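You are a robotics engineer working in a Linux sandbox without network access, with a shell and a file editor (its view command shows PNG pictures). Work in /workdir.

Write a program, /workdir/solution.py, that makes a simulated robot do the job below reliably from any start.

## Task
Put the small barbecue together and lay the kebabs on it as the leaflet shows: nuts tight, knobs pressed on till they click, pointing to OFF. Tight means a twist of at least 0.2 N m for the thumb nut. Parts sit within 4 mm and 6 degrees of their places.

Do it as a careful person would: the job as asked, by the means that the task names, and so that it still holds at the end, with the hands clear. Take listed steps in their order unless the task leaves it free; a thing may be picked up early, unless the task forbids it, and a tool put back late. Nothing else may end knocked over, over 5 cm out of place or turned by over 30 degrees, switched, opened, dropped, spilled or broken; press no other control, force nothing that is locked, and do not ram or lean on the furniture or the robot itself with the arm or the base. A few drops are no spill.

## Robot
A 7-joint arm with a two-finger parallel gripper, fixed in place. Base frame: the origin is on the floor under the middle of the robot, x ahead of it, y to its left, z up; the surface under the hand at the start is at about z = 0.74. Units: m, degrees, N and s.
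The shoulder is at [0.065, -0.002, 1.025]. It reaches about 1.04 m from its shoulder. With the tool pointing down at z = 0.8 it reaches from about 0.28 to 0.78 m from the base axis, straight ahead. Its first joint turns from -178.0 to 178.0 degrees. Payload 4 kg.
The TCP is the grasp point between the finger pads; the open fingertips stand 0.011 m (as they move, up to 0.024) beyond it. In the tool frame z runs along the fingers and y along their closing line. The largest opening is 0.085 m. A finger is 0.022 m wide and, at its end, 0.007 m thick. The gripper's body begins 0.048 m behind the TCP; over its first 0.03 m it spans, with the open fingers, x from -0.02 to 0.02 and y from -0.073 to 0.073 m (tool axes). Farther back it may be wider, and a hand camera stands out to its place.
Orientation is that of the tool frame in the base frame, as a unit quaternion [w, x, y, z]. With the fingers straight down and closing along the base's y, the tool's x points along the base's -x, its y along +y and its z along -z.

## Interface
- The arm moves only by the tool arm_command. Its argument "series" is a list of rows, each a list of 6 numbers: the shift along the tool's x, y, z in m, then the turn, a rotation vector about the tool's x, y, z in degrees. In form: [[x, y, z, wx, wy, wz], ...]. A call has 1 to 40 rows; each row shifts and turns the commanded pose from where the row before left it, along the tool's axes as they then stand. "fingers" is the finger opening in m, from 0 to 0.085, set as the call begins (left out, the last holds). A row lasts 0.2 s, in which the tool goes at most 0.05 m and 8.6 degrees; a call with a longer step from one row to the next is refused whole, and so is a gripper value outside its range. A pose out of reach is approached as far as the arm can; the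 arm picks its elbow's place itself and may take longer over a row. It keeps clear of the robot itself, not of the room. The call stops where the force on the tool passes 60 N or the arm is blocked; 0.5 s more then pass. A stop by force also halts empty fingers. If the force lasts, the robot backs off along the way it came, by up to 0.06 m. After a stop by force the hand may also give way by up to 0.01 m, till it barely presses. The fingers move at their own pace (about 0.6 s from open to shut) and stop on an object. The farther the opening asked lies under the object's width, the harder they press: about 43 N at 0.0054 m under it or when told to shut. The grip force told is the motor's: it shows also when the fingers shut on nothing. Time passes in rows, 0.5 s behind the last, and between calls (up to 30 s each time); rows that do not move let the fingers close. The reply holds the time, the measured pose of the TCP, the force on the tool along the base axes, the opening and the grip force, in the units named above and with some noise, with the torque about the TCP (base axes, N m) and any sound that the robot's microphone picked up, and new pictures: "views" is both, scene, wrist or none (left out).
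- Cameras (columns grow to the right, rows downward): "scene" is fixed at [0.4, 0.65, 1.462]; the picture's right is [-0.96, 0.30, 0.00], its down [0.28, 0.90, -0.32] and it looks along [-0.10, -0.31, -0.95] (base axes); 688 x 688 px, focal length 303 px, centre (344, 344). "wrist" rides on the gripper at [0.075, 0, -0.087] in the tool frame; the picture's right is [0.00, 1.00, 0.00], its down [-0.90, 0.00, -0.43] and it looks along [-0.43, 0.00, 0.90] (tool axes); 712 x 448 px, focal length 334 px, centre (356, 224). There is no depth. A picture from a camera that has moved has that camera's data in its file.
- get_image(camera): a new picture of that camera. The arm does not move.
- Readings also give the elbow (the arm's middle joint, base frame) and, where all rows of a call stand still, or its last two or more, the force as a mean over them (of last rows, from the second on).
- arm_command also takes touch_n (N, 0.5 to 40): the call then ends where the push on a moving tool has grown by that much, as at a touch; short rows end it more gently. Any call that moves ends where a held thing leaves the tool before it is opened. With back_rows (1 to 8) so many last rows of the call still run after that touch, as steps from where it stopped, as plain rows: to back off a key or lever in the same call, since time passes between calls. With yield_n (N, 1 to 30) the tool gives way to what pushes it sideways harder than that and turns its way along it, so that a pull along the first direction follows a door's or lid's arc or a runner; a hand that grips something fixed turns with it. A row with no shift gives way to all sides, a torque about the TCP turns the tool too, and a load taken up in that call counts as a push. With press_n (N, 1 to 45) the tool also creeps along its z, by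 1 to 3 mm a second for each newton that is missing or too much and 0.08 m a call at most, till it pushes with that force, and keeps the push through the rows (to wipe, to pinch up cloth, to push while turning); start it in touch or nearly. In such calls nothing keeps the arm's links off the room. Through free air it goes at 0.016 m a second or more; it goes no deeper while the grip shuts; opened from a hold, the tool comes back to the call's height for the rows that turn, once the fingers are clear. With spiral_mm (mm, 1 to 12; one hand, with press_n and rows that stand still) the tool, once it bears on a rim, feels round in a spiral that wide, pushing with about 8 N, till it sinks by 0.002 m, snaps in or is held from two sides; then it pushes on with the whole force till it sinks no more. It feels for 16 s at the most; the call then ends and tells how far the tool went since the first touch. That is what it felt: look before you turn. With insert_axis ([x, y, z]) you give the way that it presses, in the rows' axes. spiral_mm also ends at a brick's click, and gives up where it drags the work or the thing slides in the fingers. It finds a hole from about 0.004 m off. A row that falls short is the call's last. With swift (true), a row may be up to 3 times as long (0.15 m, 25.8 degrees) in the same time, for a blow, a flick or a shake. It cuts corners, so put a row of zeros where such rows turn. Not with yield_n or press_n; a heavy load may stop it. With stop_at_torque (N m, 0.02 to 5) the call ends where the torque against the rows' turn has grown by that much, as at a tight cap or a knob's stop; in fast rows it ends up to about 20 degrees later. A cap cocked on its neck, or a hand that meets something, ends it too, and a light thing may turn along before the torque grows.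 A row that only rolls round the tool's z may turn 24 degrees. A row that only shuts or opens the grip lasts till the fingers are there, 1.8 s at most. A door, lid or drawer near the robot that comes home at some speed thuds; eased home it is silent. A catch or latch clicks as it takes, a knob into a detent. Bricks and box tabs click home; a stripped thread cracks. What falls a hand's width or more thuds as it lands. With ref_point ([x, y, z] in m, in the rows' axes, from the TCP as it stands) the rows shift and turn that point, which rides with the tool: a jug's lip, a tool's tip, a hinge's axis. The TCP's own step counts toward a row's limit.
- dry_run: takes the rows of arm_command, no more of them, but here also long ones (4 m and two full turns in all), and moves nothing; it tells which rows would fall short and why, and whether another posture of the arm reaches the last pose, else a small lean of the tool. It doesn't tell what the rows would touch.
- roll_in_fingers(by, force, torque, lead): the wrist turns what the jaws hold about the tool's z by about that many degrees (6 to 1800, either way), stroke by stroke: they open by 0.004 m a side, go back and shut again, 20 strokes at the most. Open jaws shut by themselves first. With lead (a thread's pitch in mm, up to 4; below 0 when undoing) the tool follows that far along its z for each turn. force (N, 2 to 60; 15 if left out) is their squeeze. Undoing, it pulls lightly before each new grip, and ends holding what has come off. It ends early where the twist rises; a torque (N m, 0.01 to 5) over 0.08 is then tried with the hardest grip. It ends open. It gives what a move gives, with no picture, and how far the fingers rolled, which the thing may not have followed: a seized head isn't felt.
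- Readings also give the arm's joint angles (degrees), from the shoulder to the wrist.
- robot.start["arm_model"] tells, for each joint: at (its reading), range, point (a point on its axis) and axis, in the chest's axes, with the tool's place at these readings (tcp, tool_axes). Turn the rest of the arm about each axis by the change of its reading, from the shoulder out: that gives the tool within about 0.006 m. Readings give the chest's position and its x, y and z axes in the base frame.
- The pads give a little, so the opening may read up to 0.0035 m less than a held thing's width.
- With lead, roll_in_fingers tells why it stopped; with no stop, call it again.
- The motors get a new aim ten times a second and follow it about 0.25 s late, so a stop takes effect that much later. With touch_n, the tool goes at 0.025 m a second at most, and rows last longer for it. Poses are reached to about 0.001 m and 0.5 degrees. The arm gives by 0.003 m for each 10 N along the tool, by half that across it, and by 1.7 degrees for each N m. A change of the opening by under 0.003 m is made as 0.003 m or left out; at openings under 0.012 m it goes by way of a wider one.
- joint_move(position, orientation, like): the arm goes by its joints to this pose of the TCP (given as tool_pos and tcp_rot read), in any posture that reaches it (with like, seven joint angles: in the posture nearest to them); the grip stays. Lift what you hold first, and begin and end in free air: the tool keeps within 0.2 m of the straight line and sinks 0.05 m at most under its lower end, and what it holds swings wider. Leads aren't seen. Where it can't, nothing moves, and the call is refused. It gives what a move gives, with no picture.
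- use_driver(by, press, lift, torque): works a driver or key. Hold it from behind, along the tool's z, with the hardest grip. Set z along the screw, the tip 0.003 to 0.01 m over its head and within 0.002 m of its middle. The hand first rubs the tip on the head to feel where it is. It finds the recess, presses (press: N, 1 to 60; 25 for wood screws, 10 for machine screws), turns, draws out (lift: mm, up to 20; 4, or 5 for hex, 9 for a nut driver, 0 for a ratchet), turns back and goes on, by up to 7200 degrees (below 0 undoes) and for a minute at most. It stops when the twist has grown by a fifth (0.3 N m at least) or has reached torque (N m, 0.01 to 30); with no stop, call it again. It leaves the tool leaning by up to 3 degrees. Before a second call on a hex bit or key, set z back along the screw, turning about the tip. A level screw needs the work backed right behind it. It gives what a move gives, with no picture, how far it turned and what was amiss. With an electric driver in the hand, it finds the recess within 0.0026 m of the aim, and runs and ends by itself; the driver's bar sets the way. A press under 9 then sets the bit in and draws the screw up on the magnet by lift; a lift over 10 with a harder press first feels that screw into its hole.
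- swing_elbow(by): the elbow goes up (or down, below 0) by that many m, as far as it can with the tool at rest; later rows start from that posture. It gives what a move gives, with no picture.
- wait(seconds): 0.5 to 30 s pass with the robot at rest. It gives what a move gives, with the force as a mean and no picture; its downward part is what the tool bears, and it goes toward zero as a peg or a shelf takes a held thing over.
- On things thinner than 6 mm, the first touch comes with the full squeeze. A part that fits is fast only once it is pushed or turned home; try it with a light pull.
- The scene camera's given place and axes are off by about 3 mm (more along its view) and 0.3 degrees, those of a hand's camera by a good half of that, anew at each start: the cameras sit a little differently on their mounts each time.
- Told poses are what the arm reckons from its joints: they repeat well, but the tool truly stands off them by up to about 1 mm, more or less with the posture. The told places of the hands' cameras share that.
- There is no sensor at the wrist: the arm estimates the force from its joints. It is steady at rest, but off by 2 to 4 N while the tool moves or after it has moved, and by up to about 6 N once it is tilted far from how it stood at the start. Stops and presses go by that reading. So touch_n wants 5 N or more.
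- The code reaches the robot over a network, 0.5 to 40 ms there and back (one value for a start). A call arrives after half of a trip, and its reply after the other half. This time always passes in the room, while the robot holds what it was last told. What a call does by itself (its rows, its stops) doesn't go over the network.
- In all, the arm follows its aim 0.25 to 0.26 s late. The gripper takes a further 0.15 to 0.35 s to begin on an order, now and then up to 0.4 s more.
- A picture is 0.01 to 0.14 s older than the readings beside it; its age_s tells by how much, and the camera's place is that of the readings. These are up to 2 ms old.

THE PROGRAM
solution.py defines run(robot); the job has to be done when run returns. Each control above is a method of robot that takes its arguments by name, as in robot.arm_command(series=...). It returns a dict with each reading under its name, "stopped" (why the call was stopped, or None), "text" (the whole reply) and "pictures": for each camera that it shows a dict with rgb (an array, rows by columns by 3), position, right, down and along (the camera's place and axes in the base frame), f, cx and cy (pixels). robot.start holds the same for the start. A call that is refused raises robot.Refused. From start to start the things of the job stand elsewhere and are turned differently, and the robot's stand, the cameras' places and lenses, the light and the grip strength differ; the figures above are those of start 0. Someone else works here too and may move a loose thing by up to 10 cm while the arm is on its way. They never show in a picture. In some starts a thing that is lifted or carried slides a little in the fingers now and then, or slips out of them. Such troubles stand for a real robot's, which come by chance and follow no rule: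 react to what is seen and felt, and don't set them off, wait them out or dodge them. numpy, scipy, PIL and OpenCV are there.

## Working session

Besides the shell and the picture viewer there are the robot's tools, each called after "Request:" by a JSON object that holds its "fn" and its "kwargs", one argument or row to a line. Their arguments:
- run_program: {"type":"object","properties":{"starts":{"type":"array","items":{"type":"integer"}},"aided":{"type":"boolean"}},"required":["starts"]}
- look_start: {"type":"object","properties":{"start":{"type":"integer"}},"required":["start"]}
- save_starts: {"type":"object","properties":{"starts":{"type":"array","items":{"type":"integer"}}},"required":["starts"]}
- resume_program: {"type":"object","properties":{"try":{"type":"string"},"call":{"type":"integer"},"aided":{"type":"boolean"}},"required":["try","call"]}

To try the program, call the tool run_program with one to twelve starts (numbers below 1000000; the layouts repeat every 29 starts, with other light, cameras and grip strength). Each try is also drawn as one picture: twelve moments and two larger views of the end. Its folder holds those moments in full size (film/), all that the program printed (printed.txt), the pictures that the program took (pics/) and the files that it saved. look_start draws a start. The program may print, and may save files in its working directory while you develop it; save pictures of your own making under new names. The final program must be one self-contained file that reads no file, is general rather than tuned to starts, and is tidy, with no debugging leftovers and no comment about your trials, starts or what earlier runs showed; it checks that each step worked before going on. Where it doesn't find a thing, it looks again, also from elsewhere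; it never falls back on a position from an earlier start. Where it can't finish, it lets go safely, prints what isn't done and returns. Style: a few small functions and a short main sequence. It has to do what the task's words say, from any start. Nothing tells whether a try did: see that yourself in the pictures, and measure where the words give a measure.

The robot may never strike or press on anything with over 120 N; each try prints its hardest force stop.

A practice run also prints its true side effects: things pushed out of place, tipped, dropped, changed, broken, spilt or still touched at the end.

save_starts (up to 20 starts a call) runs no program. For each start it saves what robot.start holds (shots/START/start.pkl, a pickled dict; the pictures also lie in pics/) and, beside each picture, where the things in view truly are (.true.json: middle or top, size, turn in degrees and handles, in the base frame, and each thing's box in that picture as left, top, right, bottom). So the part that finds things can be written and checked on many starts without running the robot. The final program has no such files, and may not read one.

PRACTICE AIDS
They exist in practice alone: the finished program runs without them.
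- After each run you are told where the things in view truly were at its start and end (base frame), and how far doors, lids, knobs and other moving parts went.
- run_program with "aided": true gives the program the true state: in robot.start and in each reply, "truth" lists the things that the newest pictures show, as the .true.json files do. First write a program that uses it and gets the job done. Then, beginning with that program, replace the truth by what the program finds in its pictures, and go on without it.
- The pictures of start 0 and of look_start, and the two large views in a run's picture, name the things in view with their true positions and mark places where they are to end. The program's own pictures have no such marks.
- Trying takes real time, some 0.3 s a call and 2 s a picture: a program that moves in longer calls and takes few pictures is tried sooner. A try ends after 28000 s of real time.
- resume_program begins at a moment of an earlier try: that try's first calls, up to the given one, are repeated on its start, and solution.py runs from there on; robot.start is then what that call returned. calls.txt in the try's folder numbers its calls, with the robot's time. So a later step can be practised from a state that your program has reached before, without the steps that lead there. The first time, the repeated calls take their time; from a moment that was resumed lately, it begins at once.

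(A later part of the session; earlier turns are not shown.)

View /workdir/v/a.png

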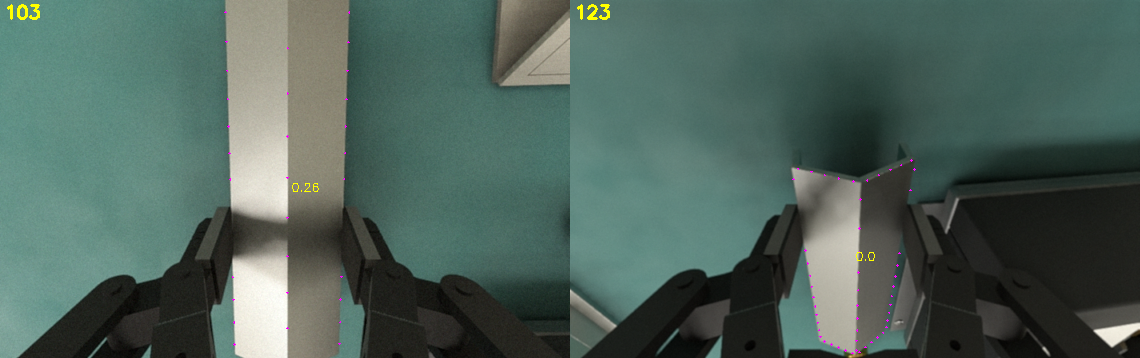

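```bash
cd /workdir && ls && wc -l src/*.py && cat mk.py && cat hook.py
```

```text
B.pkl
__pycache__
a.py
ba.py
ba2.py
ba3.py
core.py
dev.py
e1.py
e10.py
e11.py
e2.py
e3.py
e4.py
e5.py
e6.py
e7.py
e8.py
e9.py
ed.py
hook.py
lg.py
m1.py
m2.py
m3.py
m4.py
mech.py
mk.py
pics
q0.pkl
q1.pkl
runs
shots
solution.py
src
src_014
src_015
src_018
src_020
start0
sv.py
t1.py
t10.py
t11.py
t12.py
t13.py
t14.py
t15.py
t16.py
t17.py
t18.py
t19.py
t2.py
t20.py
t21.py
t22.py
t3.py
t4.py
t5.py
t6.py
t7.py
t8.py
t9.py
tl.py
tt.py
v
x1.py
x_drop.py
x_topple.py
xlib.py
   89 src/a_geom.py
  400 src/b_shapes.py
  295 src/c_vision.py
  226 src/d_plan.py
   93 src/e_arm.py
  200 src/f_world.py
  515 src/g_job.py
 1818 total
import sys,glob
s=''.join(open(f).read() for f in sorted(glob.glob('/workdir/src/*.py')))
if sys.argv[1]!='final': s+=open('/workdir/hook.py').read()+'\n'+'\n'.join(sys.argv[2:])+'\n'
open('/workdir/solution.py','w').write(s); compile(s,'s','exec'); print(len(s.splitlines()))


# ======================= development hooks (not part of the final program)
import pickle as _pk, time as _tm, traceback as _tb
_LOG = open("log.txt", "w"); _TRUTH = {}; _T0 = _tm.time()
_state = {"n": 0, "f": None}
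def _t(): return _state["f"].arm.reply["time"]
def _log(*a): print(f"{_t():7.1f}", *a, file=_LOG, flush=True)
def _mm(p): return (numbers(p) * [1e3, 1e3, 1e3, 1, 1, 1]).round(1).tolist()
_KEYS = ('time','tool_pos','tcp_rot','force','mean force','ft_torque','finger_gap','grip_force','joint angles','elbow','chest position','chest axes')
class _Robot:
    def __init__(s, r): s._r, s.start, s.Refused, s.calls = r, r.start, r.Refused, 0
    def __getattr__(s, name):
        def call(**kw):
            if _tm.time() - _T0 > _state.get("limit", 4500): raise TimeoutError
            r = getattr(s._r, name)(**kw); s.calls += 1
            if name == "get_image" and r.get("truth"): _TRUTH[s.calls] = r["truth"]
            if name != "get_image":
                extra = [l for l in r["text"].split("\n") if l.split(":")[0] not in _KEYS and not l.startswith("joints allow")]
                o = {k: v for k, v in kw.items() if k not in ("series", "insert_axis")}
                print(f"{r['time']:7.1f}   #{s.calls} {name[:4]} {len(kw.get('series', ()))} {o} p{r['tool_pos']} F{r['force']} g{r['finger_gap']}/{r['grip_force']} j{r['joint angles']}", *extra, file=_LOG, flush=True)
            else: _state["n"] = s.calls
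            return r
        return call
_fit, _FITS, _VIEWS = fit, [], {}
def fit(view, shape, pose, spread, hiders=(), count=200, pivot=frame()):
    p, q = _fit(view, shape, pose, spread, hiders, count, pivot)
    _FITS.append((getattr(view, "n", -1), shape.name, inverse(view.camera) @ p, q, np.array(spread), inverse(view.camera) @ pose))
    if _state.get("say"): _log("     fit", getattr(view, "n", -1), shape.name, _mm(inverse(pose) @ p), round(q, 2))
    return p, q
_init = View.__init__
def _vinit(s, picture, tool=None, mount=None, gap=None):
    _init(s, picture, tool, mount, gap); s.n = picture.setdefault("n", _state["n"]); _VIEWS[s.n] = dict(tool=tool, mount=mount, gap=gap)
View.__init__ = _vinit
def _wrap(cls, name, after=None, say=False):
    f = getattr(cls, name)
    def g(s, *a, **k):
        _log(name, *[f"{x.where} {x.shape.name}" for x in a if isinstance(x, Step)]); old = _state.get("say"); _state["say"] = say
        try: r = f(s, *a, **k)
        except Setback as e: _log("SETBACK in", name, e); raise
        finally: _state["say"] = old
        if after: after(s, r, *a)
        return r
    setattr(cls, name, g)
def _dump(f):
    w = f.world
    _pk.dump(dict(mount=f.arm.mount, told=f.arm.told_mount, barbecue=w.barbecue, fixed=[(t.shape.name, t.pose) for t in w.fixed], loose=[(t.shape.name, t.pose) for t in w.loose], fits=_FITS, views=_VIEWS, first=_state.get("first"), truth=_TRUTH), open("state.pkl", "wb"))
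def _bear(f, r):
    _state["first"] = [(t.shape.name, t.pose) for t in f.world.things()]
    _log("mount", _mm(inverse(f.arm.told_mount) @ f.arm.mount), "bbq", _mm(f.world.barbecue), [sum(t.shape is s for t in f.world.loose) for s in COUNTS]); _dump(f)
_wrap(Fitter, "get_bearings", _bear)
_wrap(Fitter, "find", lambda f, r, st: _log("  found", r[0].shape.name, _mm(r[0].pose), "grasp", _mm(r[1].approach @ FACE_DOWN), round(r[1].cost, 1)))
for _n in ("pick", "set_down", "recover", "click_on", "screw_down", "track_down"): _wrap(Fitter, _n)
_wrap(Fitter, "examine", lambda f, r, t: _log("  loose", [(x.shape.name, _mm(x.pose)) for x in f.world.loose if x.shape.part is t.shape.part]), say=True)
_wrap(Fitter, "lay_down", lambda f, r, p, l, o: _log("  laid", f.world.loose[-1].shape.name, _mm(p), _mm(l)))
for _n in ("inspect", "line_up", "confirm"): _wrap(Fitter, _n, say=True)
_wrap(Fitter, "insert", lambda f, r, st, t: _log("  left", _mm(inverse(t) @ f.arm.pose @ f.held.pose)))
_wrap(Fitter, "do", lambda f, r, st: _dump(f))
_finit = Fitter.__init__
def _fi(s, robot): _finit(s, robot); _state["f"] = s
Fitter.__init__ = _fi
_run = run
def run(robot):
    t0 = _tm.time()
    try: _run(_Robot(robot))
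    except Exception: print(_tb.format_exc()[-160:]); _log(_tb.format_exc())
    _dump(_state["f"]); print("sim", _t(), "real", round(_tm.time() - t0), "cpu", round(_tm.process_time()), "MB", __import__("resource").getrusage(0).ru_maxrss >> 10)
```

```bash
cd /workdir && cat src/g_job.py
```

```text
# ---------------------------------------------------------------- the job

@dataclass(eq=False)
class Step:
    shape: Shape
    where: str
    seat: np.ndarray                    # in the barbecue's frame
    hover: float                        # how far over the seat the part is lined up
    play: tuple = (0.004, 3)            # how high and how tilted it may stand when it is let go


TRAVEL = {NUT: 0.006, KNOB: 0.002}      # how far a part goes on once it rests on its seat
THREAD_PITCH_MM, NUT_TORQUE, KNOB_HEIGHT, KEBAB_GRIP = 1.0, 0.3, 0.0205, 17
STEPS = [
    *(Step(BURNER, where, frame(0, y, 0.026), 0.067, (0.013, 10)) for where, y in BAYS.items()),
    *(Step(COVER, where, frame(0, y, 0.0505), 0.043) for where, y in BAYS.items()),
    *(Step(RAIL, where, frame(x, 0, RIM, rz=90), 0.026) for where, x in RAILS.items()),
    *(Step(NUT, f"{row} {side}", frame(x, y, 0.095), 0.014, (0.004, 8))
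      for (row, x), (side, y) in product(RAILS.items(), STUDS.items())),
    *(Step(KNOB, where, frame(STEM_X, y, 0.045), 0.016, (0.004, 8)) for where, y in BAYS.items()),
    Step(LAMB, "outer left", frame(-0.034, 0.075, 0.092), 0.02),
    Step(LAMB, "inner left", frame(-0.034, 0.025, 0.092), 0.02),
    Step(CHICKEN, "inner right", frame(-0.034, -0.025, 0.092), 0.02),
    Step(CHICKEN, "outer right", frame(-0.034, -0.075, 0.092), 0.02),
]
SAFE_HEIGHT, CLOSE_LIFT, DETOUR = 1.07, 0.045, 30
SHORT_STROKE, CLEAR_HOLES = 120, 0.03


class Fitter:
    """Finds the parts, takes them and fits them."""

    def __init__(self, robot):
        self.arm, self.world = Arm(robot), World()
        self.held = None                # the thing in the jaws, with its pose in the tool's frame
        self.anchor = None              # that pose when it was gripped or last slid

    # ---- getting about and looking round

    def travel(self, goal, floor=0.0):
        body = hand(self.arm.gap).hull
        if self.held:
            body = np.vstack([body, carry(self.held.pose, self.held.shape.hull)])
        outward, inward = route(self.arm.polar, to_polar(goal), body, self.world.things(), floor)
        if self.arm.follow(outward):
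            self.arm.place_elbow(goal)
            if self.arm.follow(inward):
                return
        raise Setback(self.arm.reply["stopped"] or "the arm does not reach there")

    def look_from(self, pose):
        self.travel(into_reach(pose), SAFE_HEIGHT)
        return self.arm.look()

    def lookouts(self, places):
        """Views from high over places (x, y, lean) in the barbecue's frame."""
        for x, y, lean in places:
            pose = self.world.barbecue @ frame(x, y, SAFE_HEIGHT - TABLE_Z, ry=-lean) @ FACE_DOWN
            with suppress(Setback):
                yield self.look_from(pose)

    def looks_at(self, pose, distance):
        """Views of a place from several sides."""
        point = pose[:3, 3]
        for turn, lean in ((0, 15), (70, 15), (-70, 15), (0, 40)):
            with suppress(Setback):
                self.travel(viewpoint(point, azimuth(point) + turn, lean, distance, self.arm.mount))
                yield self.arm.look()

    def find_barbecue(self):
        found, start = spot_barbecue(self.arm.overlook()), self.arm.polar[0]
        for turn in (0, 40, 80, -40, -80):
            if not found:
                view = self.look_from(from_polar(start + turn, 0.45, SAFE_HEIGHT, 0, -25, 0))
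                found = spot_barbecue(view) or spot_barbecue(self.arm.overlook())
        if not found:
            raise Setback("no barbecue in sight")
        return found.pose

    def get_bearings(self):
        """Finds the barbecue, the leaflet and the parts, and the camera's true place on the hand."""
        world, arm = self.world, self.arm
        arm.rise(max(0.0, SAFE_HEIGHT - arm.pose[2, 3]))
        arm.place_elbow(arm.pose)
        world.barbecue = self.find_barbecue()
        views = list(self.lookouts([(-0.12, 0.38, 5), (-0.12, 0.38, 35), (-0.12, -0.38, 35), (-0.12, -0.38, 5),
                                    (-0.12, 0, 5), (-0.05, 0, 32)]))
        leaflets = (spot_leaflet(view, world.barbecue) for view in reversed(views))
        leaflet = next(filter(None, leaflets), None) or spot_leaflet(arm.overlook(), world.barbecue)
        if not leaflet:
            raise Setback("no leaflet in sight")
        world.fixed = [Thing(BARBECUE, world.barbecue), leaflet]
        middle = carry(world.barbecue, (-0.03, 0, 0.06))
        for turn, distance in ((-100, 0.27), (0, 0.22), (100, 0.27)):
            with suppress(Setback):
                self.travel(viewpoint(middle, azimuth(middle) + turn, 12, distance, arm.mount))
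                views.append(arm.look())
        arm.mount, world.barbecue = calibrate(views, world.barbecue, arm.mount)
        world.fixed[0].pose = world.barbecue
        for view in views:
            view.camera = view.tool @ arm.mount
            world.update(view)
        world.surveys = views

    def track_down(self, part, point):
        """Looks around a point from several sides for a part that has gone missing there."""
        world, known, views = self.world, set(self.world.loose), []
        for offset in ((0, 0), (-0.1, 0), (0, 0.13), (0, -0.13)):
            target = carry(frame(*point[:2], TABLE_Z, rz=azimuth(point)), (*offset, 0))
            with suppress(Setback):
                self.travel(viewpoint(target, azimuth(point), 15, 0.33, self.arm.mount))
                views.append(self.arm.look())
                world.update(views[-1])
            if set(world.loose_of(part)) - known:
                return
        if len(views) > 2 and world.lacks(part):
            world.rummage(views, part, point)

    def searches(self, part):
        """Looks for a part where one went missing, all over the table, then in the barbecue; yields in between."""
        world = self.world
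        world.upset.add(part)
        for thing in [thing for thing in world.missed if thing.shape.part is part][:-3:-1]:
            yield self.track_down(part, thing.pose[:3, 3])
        for view in self.lookouts([(x, y, lean) for x, lean in ((-0.1, 25), (0.08, 25), (-0.2, 8))
                                   for y in (0, 0.25, 0.5, -0.25, -0.5)]):
            yield world.update(view)
        for y in BAYS.values():
            yield self.track_down(part, carry(world.barbecue, (-0.03, y, 0)))

    def find(self, step):
        """The part to take for a step, with its grasp: one that lies on other things, or else the easiest."""
        for _ in chain([None], self.searches(step.shape)):
            for _ in range(COUNTS[step.shape] + 2):
                choices = [(*self.best_grasp(thing, step), thing) for thing in self.world.loose_of(step.shape)]
                _, grasp, thing = min(choices, key=lambda choice: choice[0] - 2 * DETOUR * choice[2].raised,
                                      default=(np.inf, None, None))
                if not grasp:
                    break
                if not thing.doubtful:
                    return thing, grasp
                self.examine(thing)
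        raise DeadEnd(f"no {step.shape.name} is found that the hand can take")

    def examine(self, thing):
        """Looks closely at a part that may have fallen, to tell which way up it lies."""
        world, part = self.world, thing.shape.part
        for view in self.looks_at(thing.pose, 0.2):
            world.loose.remove(thing)
            world.discover(view, part)
            near = [other for other in world.loose_of(part) if apart(other.pose, thing.pose) < 0.02]
            if near:
                near[0].doubtful = False
                if part is BURNER:
                    near[0].shape = self.roll_of(near[0].pose, view)
                return
            world.loose.append(thing)
        world.forget(thing)

    def roll_of(self, pose, from_above):
        """The shape of a burner that lies there, told by where its holes are."""
        views = [from_above]
        for side in SIDES:
            if hole_pattern(from_above, pose) < CLEAR_HOLES:
                beside = carry(pose, (0, side * 0.13, 0))
                turn = azimuth(beside) + wrap(heading(pose) - azimuth(beside), 180)
                with suppress(Setback):
                    self.travel(viewpoint(beside, turn, 15, 0.17, self.arm.mount))
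                    views.append(self.arm.look())
        poses = [fit(view, BURNER.alone, pose, flat(0.001, 0.5))[0] for view in views]
        scores = {shape: max(hole_pattern(view, seen @ shape.rest) for view, seen in zip(views, poses))
                  for shape in (BURNER, *ROLLED_BURNERS)}
        scores[ROLLED_BURNERS[1]] = CLEAR_HOLES / 2
        return max(scores, key=scores.get)

    # ---- choosing how to hold

    def best_seat(self, step, grasp, but=None):
        """The effort of fitting a part held so, and the seat's pose that goes with it."""
        things, opening = self.world.things(but), HOLDS[step.shape].opening
        return min(((effort(self.world.barbecue @ seat @ grasp, step.hover, opening, things), seat)
                    for seat in likenesses(step.shape, step.seat)), key=lambda choice: choice[0])

    def best_grasp(self, thing, step):
        """The cheapest grasp; one that needs setting the part down again as it lies costs a DETOUR."""
        shape, things, best = thing.shape, self.world.things(but=thing), (np.inf, None)
        tools = thing.pose @ np.array([grasp.approach for grasp in grasps(shape)])
        for grasp in compress(grasps(shape), promising(tools, HOLDS[shape].opening, things)):
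            cost = grasp.cost
            if cost < best[0] and shape.then:
                cost += DETOUR * (tipped(shape, grasp.closed) is None)
            if cost < best[0]:
                cost += effort(thing.pose @ grasp.approach, CLOSE_LIFT, HOLDS[shape].opening, things)
            if cost < best[0] and not shape.then:
                cost += min(self.best_seat(step, grasp.closed, but=thing)[0], DETOUR)
            if cost < best[0]:
                best = cost, grasp
        return best

    # ---- taking and letting go

    def pick(self, step):
        """Takes a part for the step; a toppled one then counts as the shape that it is to be laid down in."""
        arm, world = self.arm, self.world
        thing, grasp = self.find(step)
        self.travel(into_reach(shifted(thing.pose @ grasp.approach, 0.14 * UP)))
        world.update(arm.look())
        thing, grasp = self.find(step)
        shape, hold, expected = thing.shape, HOLDS[thing.shape], thing.pose
        arm.jaws(hold.opening)
        self.travel(self.close_up(thing.pose @ grasp.approach))
        world.update(arm.look(), wanted=thing)
        if thing not in world.loose or apart(thing.pose, expected) > 0.008:
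            raise Setback("it is no longer where it was")
        arm.settle(thing.pose @ shifted(grasp.approach, 0.03 * hold.base[:3, 2]))
        world.forget(thing)
        if not arm.move(thing.pose @ grasp.approach, 0.005, touch_n=10):
            raise Setback("the fingers met something on their way down")
        self.grip(shape)
        if not self.holds(shape) or arm.gap > hold.width + 0.006:
            raise Setback("the jaws did not get it")
        self.take_as(shape, grasp.closed)
        arm.rise(0.02, 0.005)
        if not shape.then:
            self.held.doubtful = shape is BURNER and thing.raised
            self.inspect()
        elif tipped(shape, grasp.closed) is not None:
            self.take_as(shape.then, tipped(shape, grasp.closed))
            self.held.doubtful = not shape.then.then

    def close_up(self, tool):
        """The pose for a last look before a grip: back along the fingers if there is room, else straight up."""
        back = tool @ frame(z=-CLOSE_LIFT / -tool[2, 2])
        room = clearance(carry(back, hand(self.arm.gap).hull), self.world.things())
        return back if room > 0.008 and in_reach(back) else shifted(tool, CLOSE_LIFT * UP)

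    def take_as(self, shape, grasp):
        self.held = Thing(shape, inverse(grasp))
        self.anchor = self.held.pose

    def grip(self, shape):
        """Shuts the jaws; a kebab gets the lightest squeeze under which it does not sag."""
        if shape not in (LAMB, CHICKEN):
            return self.arm.jaws(0)
        opening = 0.0146
        while opening > 0.009:
            self.arm.jaws(HOLDS[shape].width + 0.006)
            self.arm.jaws(opening)
            if not 1 < self.arm.reply["grip_force"] < KEBAB_GRIP:
                return
            opening -= 0.0005 + 0.0001 * (KEBAB_GRIP - self.arm.reply["grip_force"])

    def holds(self, shape):
        return self.arm.reply["grip_force"] > 4 and self.arm.gap > HOLDS[shape].width - 0.003

    def inspect(self):
        """Takes a picture and measures how the held part sits in the jaws now."""
        held = self.held
        if not self.holds(held.shape):
            raise Setback("it slipped out of the jaws")
        view, grasp = self.arm.look(), inverse(self.anchor)
        pads = frame(*carry(grasp, (0, 0, fingertip(self.arm.gap) - 0.008)), rz=heading(grasp @ frame(rz=90)) - 90)
        spin = 0 if held.shape.period == 1 else 10 if held.shape is KNOB else 0.2
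        sag = 3 if held.shape in (LAMB, CHICKEN) else 0.7
        pose, quality, slid = refit(view, held.shape, view.tool @ self.anchor, (0.001, 0.0007, 0.0008, 0.7, sag, spin),
                                    (0.007, 0.002, 0.005, 4, 12, 2 * spin), self.world.fixed, pads)
        if quality < PLAUSIBLE:
            raise Setback("it is not seen in the jaws")
        held.pose = inverse(view.tool) @ pose
        if slid:
            self.anchor = held.pose
        return view

    def release(self, opening):
        """Opens the jaws and takes the hand up and away."""
        self.held = None
        self.arm.jaws(opening)
        self.arm.rise(0.08)
        self.arm.jaws(OPEN)

    def landings(self, shape, grasp, room):
        """Free poses on the table in which the hand can lay down a shape held so, each with its effort."""
        for pose in self.world.free_spots(shape, room):
            tool = shifted(pose @ grasp, 0.003 * UP)
            if slant(tool) < 20 or room < 0.02 or azimuth(wrist_offset(tool) + SHOULDER) < CLEAR_OF_MAST - 10:
                cost = effort(tool, CLOSE_LIFT, self.arm.gap + 0.008, self.world.things())
                if cost < np.inf:
                    yield cost, pose

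    def set_down(self, step):
        """Lays the held part on a free spot from which it is easy to take for what comes next."""
        arm, shape, grasp = self.arm, self.held.shape, inverse(self.held.pose)
        laid = lying(shape, grasp, arm.gap)
        for room, most in ((0.05, 20), (0.03, DETOUR), (0.015, np.inf)):
            cost, pose = min(((cost + 8 * apart(pose, arm.pose) + self.best_grasp(Thing(shape, pose), step)[0], pose)
                              for cost, pose in islice(self.landings(shape, laid @ grasp, room), 20)),
                             key=lambda choice: choice[0], default=(np.inf, None))
            if cost < most:
                return self.lay_down(pose, laid, arm.gap + 0.008)
        raise Setback("no free spot to set it down")

    def lay_down(self, pose, laid, opening):
        arm, held = self.arm, self.held
        self.travel(shifted(pose @ laid @ inverse(held.pose), 0.02 * UP))
        if not self.holds(held.shape):
            raise Setback("it slipped out of the jaws")
        self.lower(0.021)
        self.held = None
        arm.jaws(opening)
        arm.move(arm.pose @ frame(z=-0.04), 0.008)
        self.release(opening)
        self.world.loose.append(replace(held, pose=pose))

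    # ---- fitting

    def line_up(self, step, seat):
        """Brings the held part exactly over its seat; gives the seat's pose as seen from there."""
        arm, held = self.arm, self.held
        self.travel(into_reach(shifted(self.world.barbecue @ seat, (step.hover + 0.03) * UP) @ inverse(held.pose)))
        for _ in range(5):
            view = self.inspect()
            part = view.tool @ held.pose
            target = self.world.barbecue_in(view, [Thing(held.shape, part)]) @ seat
            hover = shifted(target, step.hover * UP)
            error = numbers(inverse(hover) @ part)
            if (abs(error) < (0.0006, 0.0006, 0.003, 1.5, 1.5, 1.5 if held.shape in (NUT, KNOB) else 0.25)).all():
                break
            if self.best_seat(step, inverse(held.pose))[0] == np.inf:
                raise Setback("it has slid too far in the jaws")
            arm.move(hover @ inverse(part) @ arm.aim)
        return target

    def lower(self, depth):
        self.arm.move(shifted(self.arm.aim, -(depth + 0.001) * UP), 0.004, touch_n=8)

    def height_over(self, target):
        return (self.arm.pose @ self.held.pose)[2, 3] - target[2, 3]

    def insert(self, step, target):
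        """Lowers the held part into its seat, and feels for the way in if it catches."""
        arm, held = self.arm, self.held
        self.lower(self.height_over(target))
        if self.height_over(target) > 0.004 and held.shape in (RAIL, NUT, KNOB):
            arm.press(8, spiral_mm=3)
        if held.shape not in (NUT, KNOB):
            with suppress(Setback):
                self.inspect()
        error = abs(numbers(inverse(target) @ arm.pose @ held.pose))
        if not self.holds(held.shape) or error[2] > step.play[0] or error[3:5].max() > step.play[1]:
            raise Setback("it does not go into its seat")

    def put_in(self, step, seat):
        """Seats the held part, aiming a little aside if it catches; gives the seat's pose."""
        for aside in (0, 0.0012, -0.0012):
            target = self.line_up(step, seat @ frame(aside))
            with suppress(Setback):
                self.insert(step, target)
                return target
            self.arm.rise(step.hover)
        raise Setback("it does not go into its seat")

    def click_on(self, target, clicks):
        """Lets go of the knob on its stem and presses on its top until it clicks."""
        arm = self.arm
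        top = arm.pose @ self.held.pose @ frame(z=KNOB_HEIGHT)
        arm.press(10)
        self.held = None
        arm.jaws(HOLDS[KNOB].opening)
        if arm.clicks == clicks:
            arm.rise(0.04)
            arm.jaws(0)
            pose = self.upright(top[:3, 3], heading(target) + 180, fingertip(0))
            self.travel(shifted(pose, 0.015 * UP))
            arm.settle(shifted(pose, 0.008 * UP))
            arm.move(shifted(pose, -0.004 * UP), 0.002, touch_n=8)
            for force in (18, 27, 36, 45):
                if arm.clicks == clicks:
                    arm.press(force, 8)
            if arm.clicks == clicks:
                arm.move(shifted(arm.pose, -0.0025 * UP), 0.0005)
        arm.rise(0.03)
        if arm.clicks == clicks:
            raise DeadEnd("the knob does not click")

    def upright(self, point, turn, depth):
        """The most upright tool pose in reach with the point that deep along the fingers."""
        poses = (frame(*point, rz=azimuth(point)) @ frame(ry=-lean) @ frame(rz=wrap(turn - azimuth(point), 180))
                 @ FACE_DOWN @ frame(z=-depth) for lean in range(0, 30, 2))
        pose = next(filter(in_reach, poses), None)
        if pose is None:
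            raise Setback("it is out of reach")
        return pose

    def screw_down(self, target):
        """Runs the nut down its stud until it is tight; a hand that has to lean takes short strokes."""
        arm = self.arm
        self.held = None
        pose = self.upright(carry(target, (0, 0, 0.01)), azimuth(target[:3, 3]), 0.018)
        leans = int(slant(pose) > 1)
        for stroke in range(30 if leans else 8):
            if leans or not stroke:
                sunk = min(stroke * SHORT_STROKE / 360 * THREAD_PITCH_MM / 1000, TRAVEL[NUT])
                start = shifted(pose, (0.002 * leans - sunk) * UP) @ frame(rz=-leans * SHORT_STROKE / 2)
                arm.jaws(HOLDS[NUT].opening + 0.004 * leans)
                arm.follow(between(arm.polar, to_polar(start), 0.01, 7))
                arm.settle(start)
            arm.call("roll_in_fingers", by=SHORT_STROKE if leans else 1800, force=15, torque=NUT_TORQUE,
                     lead=THREAD_PITCH_MM)
            arm.aim = arm.pose
            if "rose to the torque" in arm.reply["text"]:
                return
        raise DeadEnd("the nut does not get tight")

    def confirm(self, step, seat):
        """Checks in a picture that the part sits in its seat."""
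        spin = {NUT: 0, KNOB: 8}.get(step.shape, 1)
        for view in chain([self.arm.look()], self.looks_at(self.world.barbecue @ seat, 0.22)):
            target = self.world.barbecue_in(view) @ seat
            pose, quality, _ = refit(view, step.shape, target, (0.002, 0.002, 0.001, 1, 0.7, spin),
                                     (0.01, 0.005, 0.004, 4, 3, 2 * spin), self.world.fixed)
            error = abs(numbers(inverse(target) @ pose))
            if quality > CONVINCING and np.linalg.norm(error[:3]) < 0.003 and error[3:].max() < 4:
                self.world.fixed.append(Thing(step.shape, self.world.barbecue @ seat))
                return
            if quality > CONVINCING and step.shape not in TRAVEL:
                self.world.loose.append(Thing(step.shape, pose))
                raise Setback("it sits askew")
        raise Setback("it is not seen in its seat")

    def fetch(self, step):
        """Gets a part into the jaws so that it can be fitted, regripping as needed; gives its seat."""
        for _ in range(8):
            if not self.held:
                self.pick(step)
            if self.held.shape is step.shape and not self.held.doubtful:
                cost, seat = self.best_seat(step, inverse(self.held.pose))
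                if cost < np.inf:
                    return seat
            self.set_down(step)
        raise DeadEnd(f"no grip on the {step.shape.name} suits its seat")

    def attempt(self, step):
        seat = self.fetch(step)
        clicks = self.arm.clicks
        target = self.put_in(step, seat)
        if step.shape is KNOB:
            self.click_on(target, clicks)
        if step.shape is NUT:
            self.screw_down(target)
        self.release(HOLDS[step.shape].opening)
        self.confirm(step, shifted(seat, -TRAVEL.get(step.shape, 0) * UP))

    def recover(self, step):
        """Gets the hand free after a setback: a part still held is set down, a lost one is looked for."""
        arm, world, held = self.arm, self.world, self.held
        world.upset.add(step.shape)
        if held and self.holds(held.shape):
            held.doubtful = not held.shape.then
            with suppress(Setback):
                return self.set_down(step)
            if self.holds(held.shape):
                return
        last_place, seat = arm.pose @ (held.pose if held else frame()), world.barbecue @ step.seat
        self.release(max(arm.gap, HOLDS[step.shape].opening))
        if held and np.linalg.norm((last_place - seat)[:2, 3]) < 0.005:
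            world.loose.append(Thing(step.shape, seat))
        world.update(arm.look())
        if held and world.lacks(step.shape):
            world.missed.append(Thing(step.shape, last_place))
            self.track_down(step.shape, last_place[:3, 3])

    def do(self, step):
        for _ in range(8):
            try:
                return self.attempt(step)
            except Setback as setback:
                print(f"{step.shape.name}, {step.where}: {setback}")
                self.recover(step)
        raise DeadEnd(f"the {step.where} {step.shape.name} could not be fitted")

    def review(self, step):
        """Checks that a part still sits in its seat, and fits it again if it doesn't."""
        world = self.world
        world.fixed.remove(min(world.fixed, key=lambda thing: apart(thing.pose, world.barbecue @ step.seat)))
        try:
            self.confirm(step, step.seat)
        except Setback:
            self.do(step)

    def withdraw(self, step):
        """Lays down what is still held, and takes the hand out of the way."""
        with suppress(Setback):
            if self.held:
                self.set_down(step)
        with suppress(Setback):
            if self.held:
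                self.lower(self.arm.pose[2, 3] - TABLE_Z)
                self.release(self.arm.gap + 0.01)
            self.arm.rise(max(0.0, SAFE_HEIGHT - self.arm.pose[2, 3]))


def run(robot):
    fitter, open_steps = Fitter(robot), list(STEPS)
    step = STEPS[0]
    try:
        fitter.get_bearings()
        for step in STEPS:
            fitter.do(step)
            open_steps.remove(step)
        for step in STEPS[-4:]:
            open_steps = [step]
            fitter.review(step)
    except (Setback, DeadEnd) as trouble:
        print(f"Stopped: {trouble}. Not done:", ", ".join(f"{s.where} {s.shape.name}" for s in open_steps))
    fitter.withdraw(step)
```

```bash
cd /workdir && cat src/a_geom.py src/c_vision.py
```

```text
"""Assembles the small barbecue and lays the kebabs on it, in the leaflet's order.

Poses are 4 x 4 matrices. The barbecue's frame has x toward its back and y to its left; a
part's frame lies in the middle of its underside, with x along the part.
"""
from contextlib import suppress
from dataclasses import dataclass, field, replace
from functools import cache, cached_property
from itertools import chain, compress, islice, product

import cv2
import numpy as np
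from scipy.optimize import least_squares
from scipy.spatial.transform import Rotation

cv2.setNumThreads(1)

TABLE_Z = 0.74
OPEN = 0.085
UP, ANY_SIDE = np.array([0.0, 0.0, 1.0]), np.zeros(3)
SIDES = (-1, 1)


class Setback(Exception):
    """Something did not work out, but may do at another try."""


class DeadEnd(Exception):
    """The job cannot go on."""


# ---------------------------------------------------------------- geometry

def frame(x=0.0, y=0.0, z=0.0, rx=0.0, ry=0.0, rz=0.0):
    """The pose with this position and rotation vector (degrees)."""
    return frames(np.array([[x, y, z, rx, ry, rz]], float))[0]


def frames(rows):
    poses = np.tile(np.eye(4), (len(rows), 1, 1))
    poses[:, :3, :3] = Rotation.from_rotvec(rows[:, 3:], degrees=True).as_matrix()
    poses[:, :3, 3] = rows[:, :3]
    return poses


def numbers(pose):
    """The position and rotation vector (degrees) of a pose."""
    return np.r_[pose[:3, 3], Rotation.from_matrix(pose[:3, :3]).as_rotvec(degrees=True)]


def inverse(pose):
    return np.linalg.inv(pose)


def carry(pose, points):
    """Points given in a pose's frame (or in each of many), in the frame around it."""
    turned = np.asarray(points, float) @ np.swapaxes(pose[..., :3, :3], -1, -2)
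    return turned + (pose[:3, 3] if pose.ndim == 2 else pose[:, None, :3, 3])


def shifted(pose, by):
    return frame(*by) @ pose


def heading(pose):
    return np.degrees(np.arctan2(pose[1, 0], pose[0, 0]))


def slant(pose):
    """The angle between a pose's z axis and the vertical."""
    return np.degrees(np.arccos(min(1.0, abs(pose[2, 2]))))


def wrap(angle, period=360):
    return (angle + period / 2) % period - period / 2


def apart(a, b):
    return np.linalg.norm(a[:3, 3] - b[:3, 3])


def ramp(value, low, high):
    return np.clip((value - low) / (high - low), 0, 1)


def grid(xs, ys, zs):
    return np.stack(np.meshgrid(xs, ys, zs, indexing="ij"), axis=-1).reshape(-1, 3).astype(float)


# ---------------------------------------------------------------- seeing

TABLE_TINT = np.array([0.63, 1.0, 0.95], np.float32)
BINS = 8


class View:
    """A picture with its camera's pose, and the colours and edges found in it."""

    def __init__(self, picture, tool=None, mount=None, gap=None):
        self.rgb, self.tool, self.gap = np.asarray(picture["rgb"])[..., :3], tool, gap
        self.focal, self.centre = picture["f"], np.array([picture["cx"], picture["cy"]]) - 0.5
        self.size = np.array(self.rgb.shape[1::-1])
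        self.camera = camera_pose(picture) if tool is None else tool @ mount

    def pixels(self, seen):
        """Where points given in the camera's frame lie in the picture."""
        return seen[..., :2] * (self.focal / np.maximum(seen[..., 2:], 1e-3)) + self.centre

    def look_up(self, seen):
        """The row and column of each point, and whether the picture shows that pixel."""
        spot = np.clip(self.pixels(seen) + 0.5, 0, self.size - 1).astype(int)
        return spot[..., 1], spot[..., 0], self.shown[spot[..., 1], spot[..., 0]]

    def colour_at(self, points, colour):
        row, column, shown = self.look_up(carry(inverse(self.camera), points))
        return self.colours[colour, row, column] / 255 * shown

    @cached_property
    def shown(self):
        """The pixels that the hand's own fingers leave free."""
        mask = np.zeros(self.rgb.shape[:2], np.uint8)
        mask[2:-2, 2:-2] = 1
        for box in hand(self.gap).boxes[:8] if self.tool is not None else ():
            corners = self.pixels(carry(inverse(self.camera) @ self.tool, grid(*box.T)))
            cv2.fillConvexPoly(mask, cv2.convexHull(corners.round().astype(np.int32)), 0)
        return cv2.erode(mask, np.ones((3, 3))).astype(bool)

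    @cached_property
    def colours(self):
        """How much (0 to 255) each pixel has of each of the COLOURS, with the table as the white balance."""
        rgb = cv2.GaussianBlur(np.float32(self.rgb), (0, 0), 0.7) + 4
        r, g, b = rgb[::4, ::4].reshape(-1, 3).T
        teal = (g > 1.25 * r) & (b > 1.15 * r) & (g > 60)
        level = 130
        if teal.mean() > 0.03:
            tint = np.median(np.c_[r, g, b][teal], axis=0)
            level = tint[1]
            rgb *= np.clip(TABLE_TINT * level / tint, 0.92, 1.08)
        r, g, b = np.moveaxis(rgb, 2, 0)
        cool, warm, hue = (g - r) / g, (r - b) / r, (g - b) / np.maximum(r - b, 1)
        grey = ramp(cool, 0.24, 0.14) * ramp(warm, 0.33, 0.22) * ramp(b / g, 0.62, 0.72)
        strong, bright = ramp(warm, 0.22, 0.38), ramp(np.maximum(r, g) / level, 0.6, 0.8)
        return np.stack([np.uint8(255 * share) for share in (
            ramp(cool, 0.14, 0.24) * ramp(b / g, 0.65, 0.8) * ramp(g / level, 0.3, 0.5),
            grey * bright,
            grey * (1 - bright),
            strong * ramp(hue, 0.45, 0.6) * ramp(cool, 0.3, 0.15),
            strong * ramp(hue, 0.3, 0.18),
            strong * ramp(hue, 0.2, 0.32) * ramp(hue, 0.8, 0.66),
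            ramp(cool, 0.1, 0.25) * ramp(b / g, 0.8, 0.62),
            ramp(np.float32(self.rgb[..., :2].min(axis=2)), 220, 240))])

    @cached_property
    def tones(self):
        return cv2.GaussianBlur(np.sqrt(np.float32(self.rgb) + 10), (0, 0), 0.8)

    @cached_property
    def edge_distance(self):
        """For each of the BINS directions, each pixel's distance to an edge that runs so."""
        slopes = np.stack([cv2.Sobel(self.tones, cv2.CV_32F, *order) for order in ((1, 0), (0, 1))])
        channel = (slopes ** 2).sum(axis=0).argmax(axis=2)
        dx, dy = np.take_along_axis(slopes, channel[None, ..., None], axis=3)[..., 0]
        edge = cv2.Canny(*((100 * d).astype(np.int16) for d in (dx, dy)), 60, 120, L2gradient=True) > 0
        way = np.arctan2(dx, -dy) * BINS / np.pi
        others = (np.uint8(~(edge & (abs(wrap(way - k, BINS)) < 1.1))) for k in range(BINS))
        return np.stack([np.uint8(cv2.distanceTransform(mask, cv2.DIST_L2, 3).clip(0, 255)) for mask in others])


def camera_pose(picture):
    pose = frame(*picture["position"])
    axes = np.column_stack([picture[axis] for axis in ("right", "down", "along")])
    pose[:3, :3] = Rotation.from_matrix(axes).as_matrix()
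    return pose


def unhidden(view, points, things):
    """Which of the points none of the things hides."""
    free = np.ones(len(points), bool)
    for thing in things:
        start = carry(inverse(thing.pose), points)
        way = carry(inverse(thing.pose), view.camera[:3, 3]) - start + 1e-9
        for low, high in thing.shape.boxes:
            a, b = (low + 0.001 - start) / way, (high - 0.001 - start) / way
            enter, leave = np.minimum(a, b).max(axis=1), np.maximum(a, b).min(axis=1)
            free &= (enter > leave) | (leave < 0)
    return free


def share_shown(view, thing, hiders):
    points = carry(thing.pose, thing.shape.spots[:, :3])
    return (view.look_up(carry(inverse(view.camera), points))[2] & unhidden(view, points, hiders)).mean()


def edges_seen(placed, edges):
    """Edge points and a point a little along each, in the camera's frame, and which face it."""
    turn = np.swapaxes(placed[..., :3, :3], -1, -2)
    points, along = carry(placed, edges[:, :3]), edges[:, 3:6] @ turn
    facing = ((edges[:, 6:9] @ turn) * points).sum(axis=-1) <= 0
    across = np.cross(along, points)
    points = points + edges[:, 9:] * across / (np.linalg.norm(across, axis=-1, keepdims=True) + 1e-9)
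    return points, points + 0.001 * along, facing


def colour_score(view, spots, seen, least=0.3):
    """How well the spots shown (counted as the least share of all or more) have their colours."""
    row, column, shown = view.look_up(seen)
    has, weight = view.colours[spots[:, 3].astype(int), row, column] / 255, abs(spots[:, 4])
    may_have = np.maximum(has, view.colours[GLARE, row, column] / 255)
    agrees = np.where(spots[:, 4] > 0, may_have - 0.5, 0.5 - has) * shown
    return 0.5 + agrees @ weight / np.maximum(shown @ weight, least * weight.sum())


def edge_score(view, edges, placed, slack):
    """The share of the visible edge points that have an edge within the slack (m).

    Edges along and across the shape count alike, however few there are of one kind.
    """
    points, ahead, facing = edges_seen(placed, edges)
    row, column, shown = view.look_up(points)
    step = view.pixels(ahead) - view.pixels(points)
    way = np.round(np.arctan2(step[..., 1], step[..., 0]) * BINS / np.pi).astype(int) % BINS
    reach = 1.5 + slack * view.focal / np.maximum(points[..., 2], 0.05)
    near = np.exp(-(view.edge_distance[way, row, column] / reach) ** 2)
    shown, kinds = shown & facing, np.c_[edges[:, 3] ** 2, 1 - edges[:, 3] ** 2]
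    shares = ((near * shown) @ kinds + 0.2) / np.maximum(shown @ kinds + 0.2, 0.1 * kinds.sum(axis=0) + 1)
    return np.sqrt(shares.prod(axis=-1))


def rater(view, shape, pose, hiders):
    """A function that gives the colour and edge scores of a shape at poses near this one."""
    spots, edges = (rows[unhidden(view, carry(pose, rows[:, :3]), hiders)] for rows in (shape.spots, shape.edges))

    def rate(poses, slack):
        if len(spots) < 4 or len(edges) < 8:
            return np.zeros((2, len(poses)))
        placed = inverse(view.camera) @ poses
        return np.array([colour_score(view, spots, carry(placed, spots[:, :3])),
                         edge_score(view, edges, placed, slack)])
    return rate


def search(rate, poses_for, spread, size, count):
    """The change of pose that rates best; spread tells how far to try each of its six numbers."""
    best, scale, chance = np.zeros((1, 6)), 1.0, np.random.default_rng(0)
    size = np.linalg.norm(spread[:3]) + np.radians(spread[3:].max()) * size
    for _ in range(5):
        trials = best[chance.integers(len(best), size=count)] + chance.normal(size=(count, 6)) * spread * scale
        trials = np.vstack([best, trials])
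        scores = (0.3 + 0.7 * scale, 1) @ rate(poses_for(frames(trials)), 0.35 * size * scale)
        scores -= 0.004 * ((trials / np.maximum(spread, 1e-9)) ** 2).sum(axis=1)
        best, scale = trials[np.argsort(-scores)[:8]], 0.5 * scale
    return best[0]


def edge_matches(view, shape, pose, reach, hiders=()):
    """Model edge points with the picture's edge found across each: point, normal and weight."""
    points, ahead, facing = edges_seen(inverse(view.camera) @ pose, shape.edges)
    keep = facing & view.look_up(points)[2] & unhidden(view, carry(view.camera, points), hiders)
    if not keep.any():
        return shape.edges[:0], np.zeros((0, 2)), np.zeros((0, 2)), np.zeros(0)
    pixel = view.pixels(points[keep])
    normal = (view.pixels(ahead[keep]) - pixel)[:, ::-1] * (1, -1)
    normal /= np.linalg.norm(normal, axis=1, keepdims=True) + 1e-9
    steps = np.arange(-reach - 1, reach + 1.1, 0.5)
    line = (pixel[:, None] + normal[:, None] * steps[:, None]).astype(np.float32)
    profile = cv2.remap(view.tones, line[..., 0], line[..., 1], cv2.INTER_CUBIC)
    slope, steps = np.linalg.norm(profile[:, 2:] - profile[:, :-2], axis=2), steps[2:-2]
    before, at, after = slope[:, :-2], slope[:, 1:-1], slope[:, 2:]
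    merit = ((at >= before) & (at > after)) * np.tanh(at / 0.6) / (1 + (steps / reach) ** 2)
    index = np.arange(len(merit)), merit.argmax(axis=1)
    bend = np.minimum(before[index] - 2 * at[index] + after[index], -1e-6)
    offset = steps[index[1]] + np.clip(0.25 * (before[index] - after[index]) / bend, -0.5, 0.5)
    weight = ramp(at[index], 0.15, 0.5) * (merit[index] > 0)
    return shape.edges[keep], pixel + normal * offset[:, None], normal, weight


def misfit(view, placed, matches):
    edges, found, normal, weight = matches
    return ((view.pixels(edges_seen(placed, edges)[0]) - found) * normal).sum(axis=1) * weight


def solve(residuals, spread, start, softness):
    """The numbers that make the residuals (pixels) small while they stay within their spread."""
    free = spread > 0

    def expand(values):
        full = np.zeros(len(spread))
        full[free] = values * spread[free]
        return full

    def cost(values):
        errors = residuals(expand(values))
        return np.r_[softness * np.sign(errors) * np.sqrt(np.log1p((errors / softness) ** 2)), values]

    return expand(least_squares(cost, start[free] / spread[free], method="lm", max_nfev=100, xtol=1e-3).x)


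def joint_rater(views, shape, pose, hiders):
    """Like rater, for the mean over several views."""
    raters = [rater(view, shape, pose, hiders) for view in views]
    return lambda poses, slack=0.0003: np.mean([rate(poses, slack) for rate in raters], axis=0)


def joint_fit(views, shape, pose, spread, hiders=(), count=200, pivot=frame()):
    """The pose near the given one at which the shape suits the pictures, and how well (0 to 1).

    The spread is told along and about the axes of the pivot, a pose in the shape's frame.
    """
    def changed(by):
        return before @ by @ after

    def residuals(by):
        placed = cameras @ changed(frame(*by))
        return np.concatenate([misfit(*sight) for sight in zip(views, placed, matches)])

    spread, before, after = np.array(spread, float), pose @ pivot, inverse(pivot)
    cameras, rate = inverse([view.camera for view in views]), joint_rater(views, shape, pose, hiders)
    change = search(rate, changed, spread, abs(carry(after, shape.edges[:, :3])).mean(), count)
    for reach in (4, 2.5):
        matches = [edge_matches(view, shape, changed(frame(*change)), reach, hiders) for view in views]
        change = solve(residuals, spread, change, reach / 3)
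    pose = changed(frame(*change))
    colour, edges = joint_rater(views, shape, pose, hiders)(pose[None])[:, 0]
    return pose, edges * ramp(colour, *shape.colour_needed)


def fit(view, *arguments):
    return joint_fit([view], *arguments)


def refit(view, shape, pose, near, far, hiders=(), pivot=frame()):
    """Fits a shape close to where it should be, unless a pose farther off suits clearly better.

    Gives the pose, how well it suits, and whether it is the farther one.
    """
    def merit(result, spread):
        change = numbers(inverse(pose @ pivot) @ result[0] @ pivot)
        return result[1] - 0.01 * ((change / np.maximum(spread, 1e-4)) ** 2).sum()

    close = fit(view, shape.alone, pose, near, hiders, 200, pivot)
    if merit(close, near) < 0.93:
        wide = fit(view, shape.alone, pose, far, hiders, 800, pivot)
        if merit(wide, far) > merit(close, near) + 0.07:
            return *wide, True
    return *close, False


def flat(shift, turn):
    """The spread of a thing that lies on a level surface."""
    return np.array([shift, shift, 0, 0, 0, turn])


def hole_pattern(view, pose):
    """How clearly the burner's row of holes shows in a picture if the burner has this pose."""
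    xs = np.linspace(-0.052, 0.052, 160)
    points = carry(pose, grid(xs, 0, 0.0187))
    toward = view.camera[:3, 3] - points
    row, column, shown = view.look_up(carry(inverse(view.camera), points))
    shown = shown & (toward @ pose[:3, 2] > 0.3 * np.linalg.norm(toward, axis=1))
    if shown.mean() < 0.4:
        return 0.0
    tone = view.tones[row[shown], column[shown], 0]
    return abs(((tone / tone.mean() - 1) * np.exp(2j * np.pi * xs[shown] / 0.0065)).mean())


def proposals(view, shape, places, headings, count):
    """The poses, from all places and headings, at which the shape's colours agree best."""
    if not len(places):
        return []
    seen, scores = carry(inverse(view.camera), places)[:, None], np.zeros((len(headings), len(places)))
    few = slice(None, None, 1 + len(shape.spots) // 12)
    for row, turn in zip(scores, headings):
        spots = carry(frame(rz=turn), shape.spots[:, :3]) @ view.camera[:3, :3]
        likely = colour_score(view, shape.spots[few], seen + spots[few], 0.9) > 0.66
        row[likely] = colour_score(view, shape.spots, seen[likely] + spots, 0.9)
    best, found = scores.max(axis=0), []
    while len(found) < count and best.max() > 0.66:
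        index = best.argmax()
        found.append(frame(*places[index], rz=headings[scores[:, index].argmax()]))
        offset = abs(carry(inverse(found[-1]), places))
        best[(offset[:, :2] < np.maximum(0.6 * abs(shape.hull[:, :2]).max(axis=0), 0.02)).all(axis=1)] = 0
    return found
```

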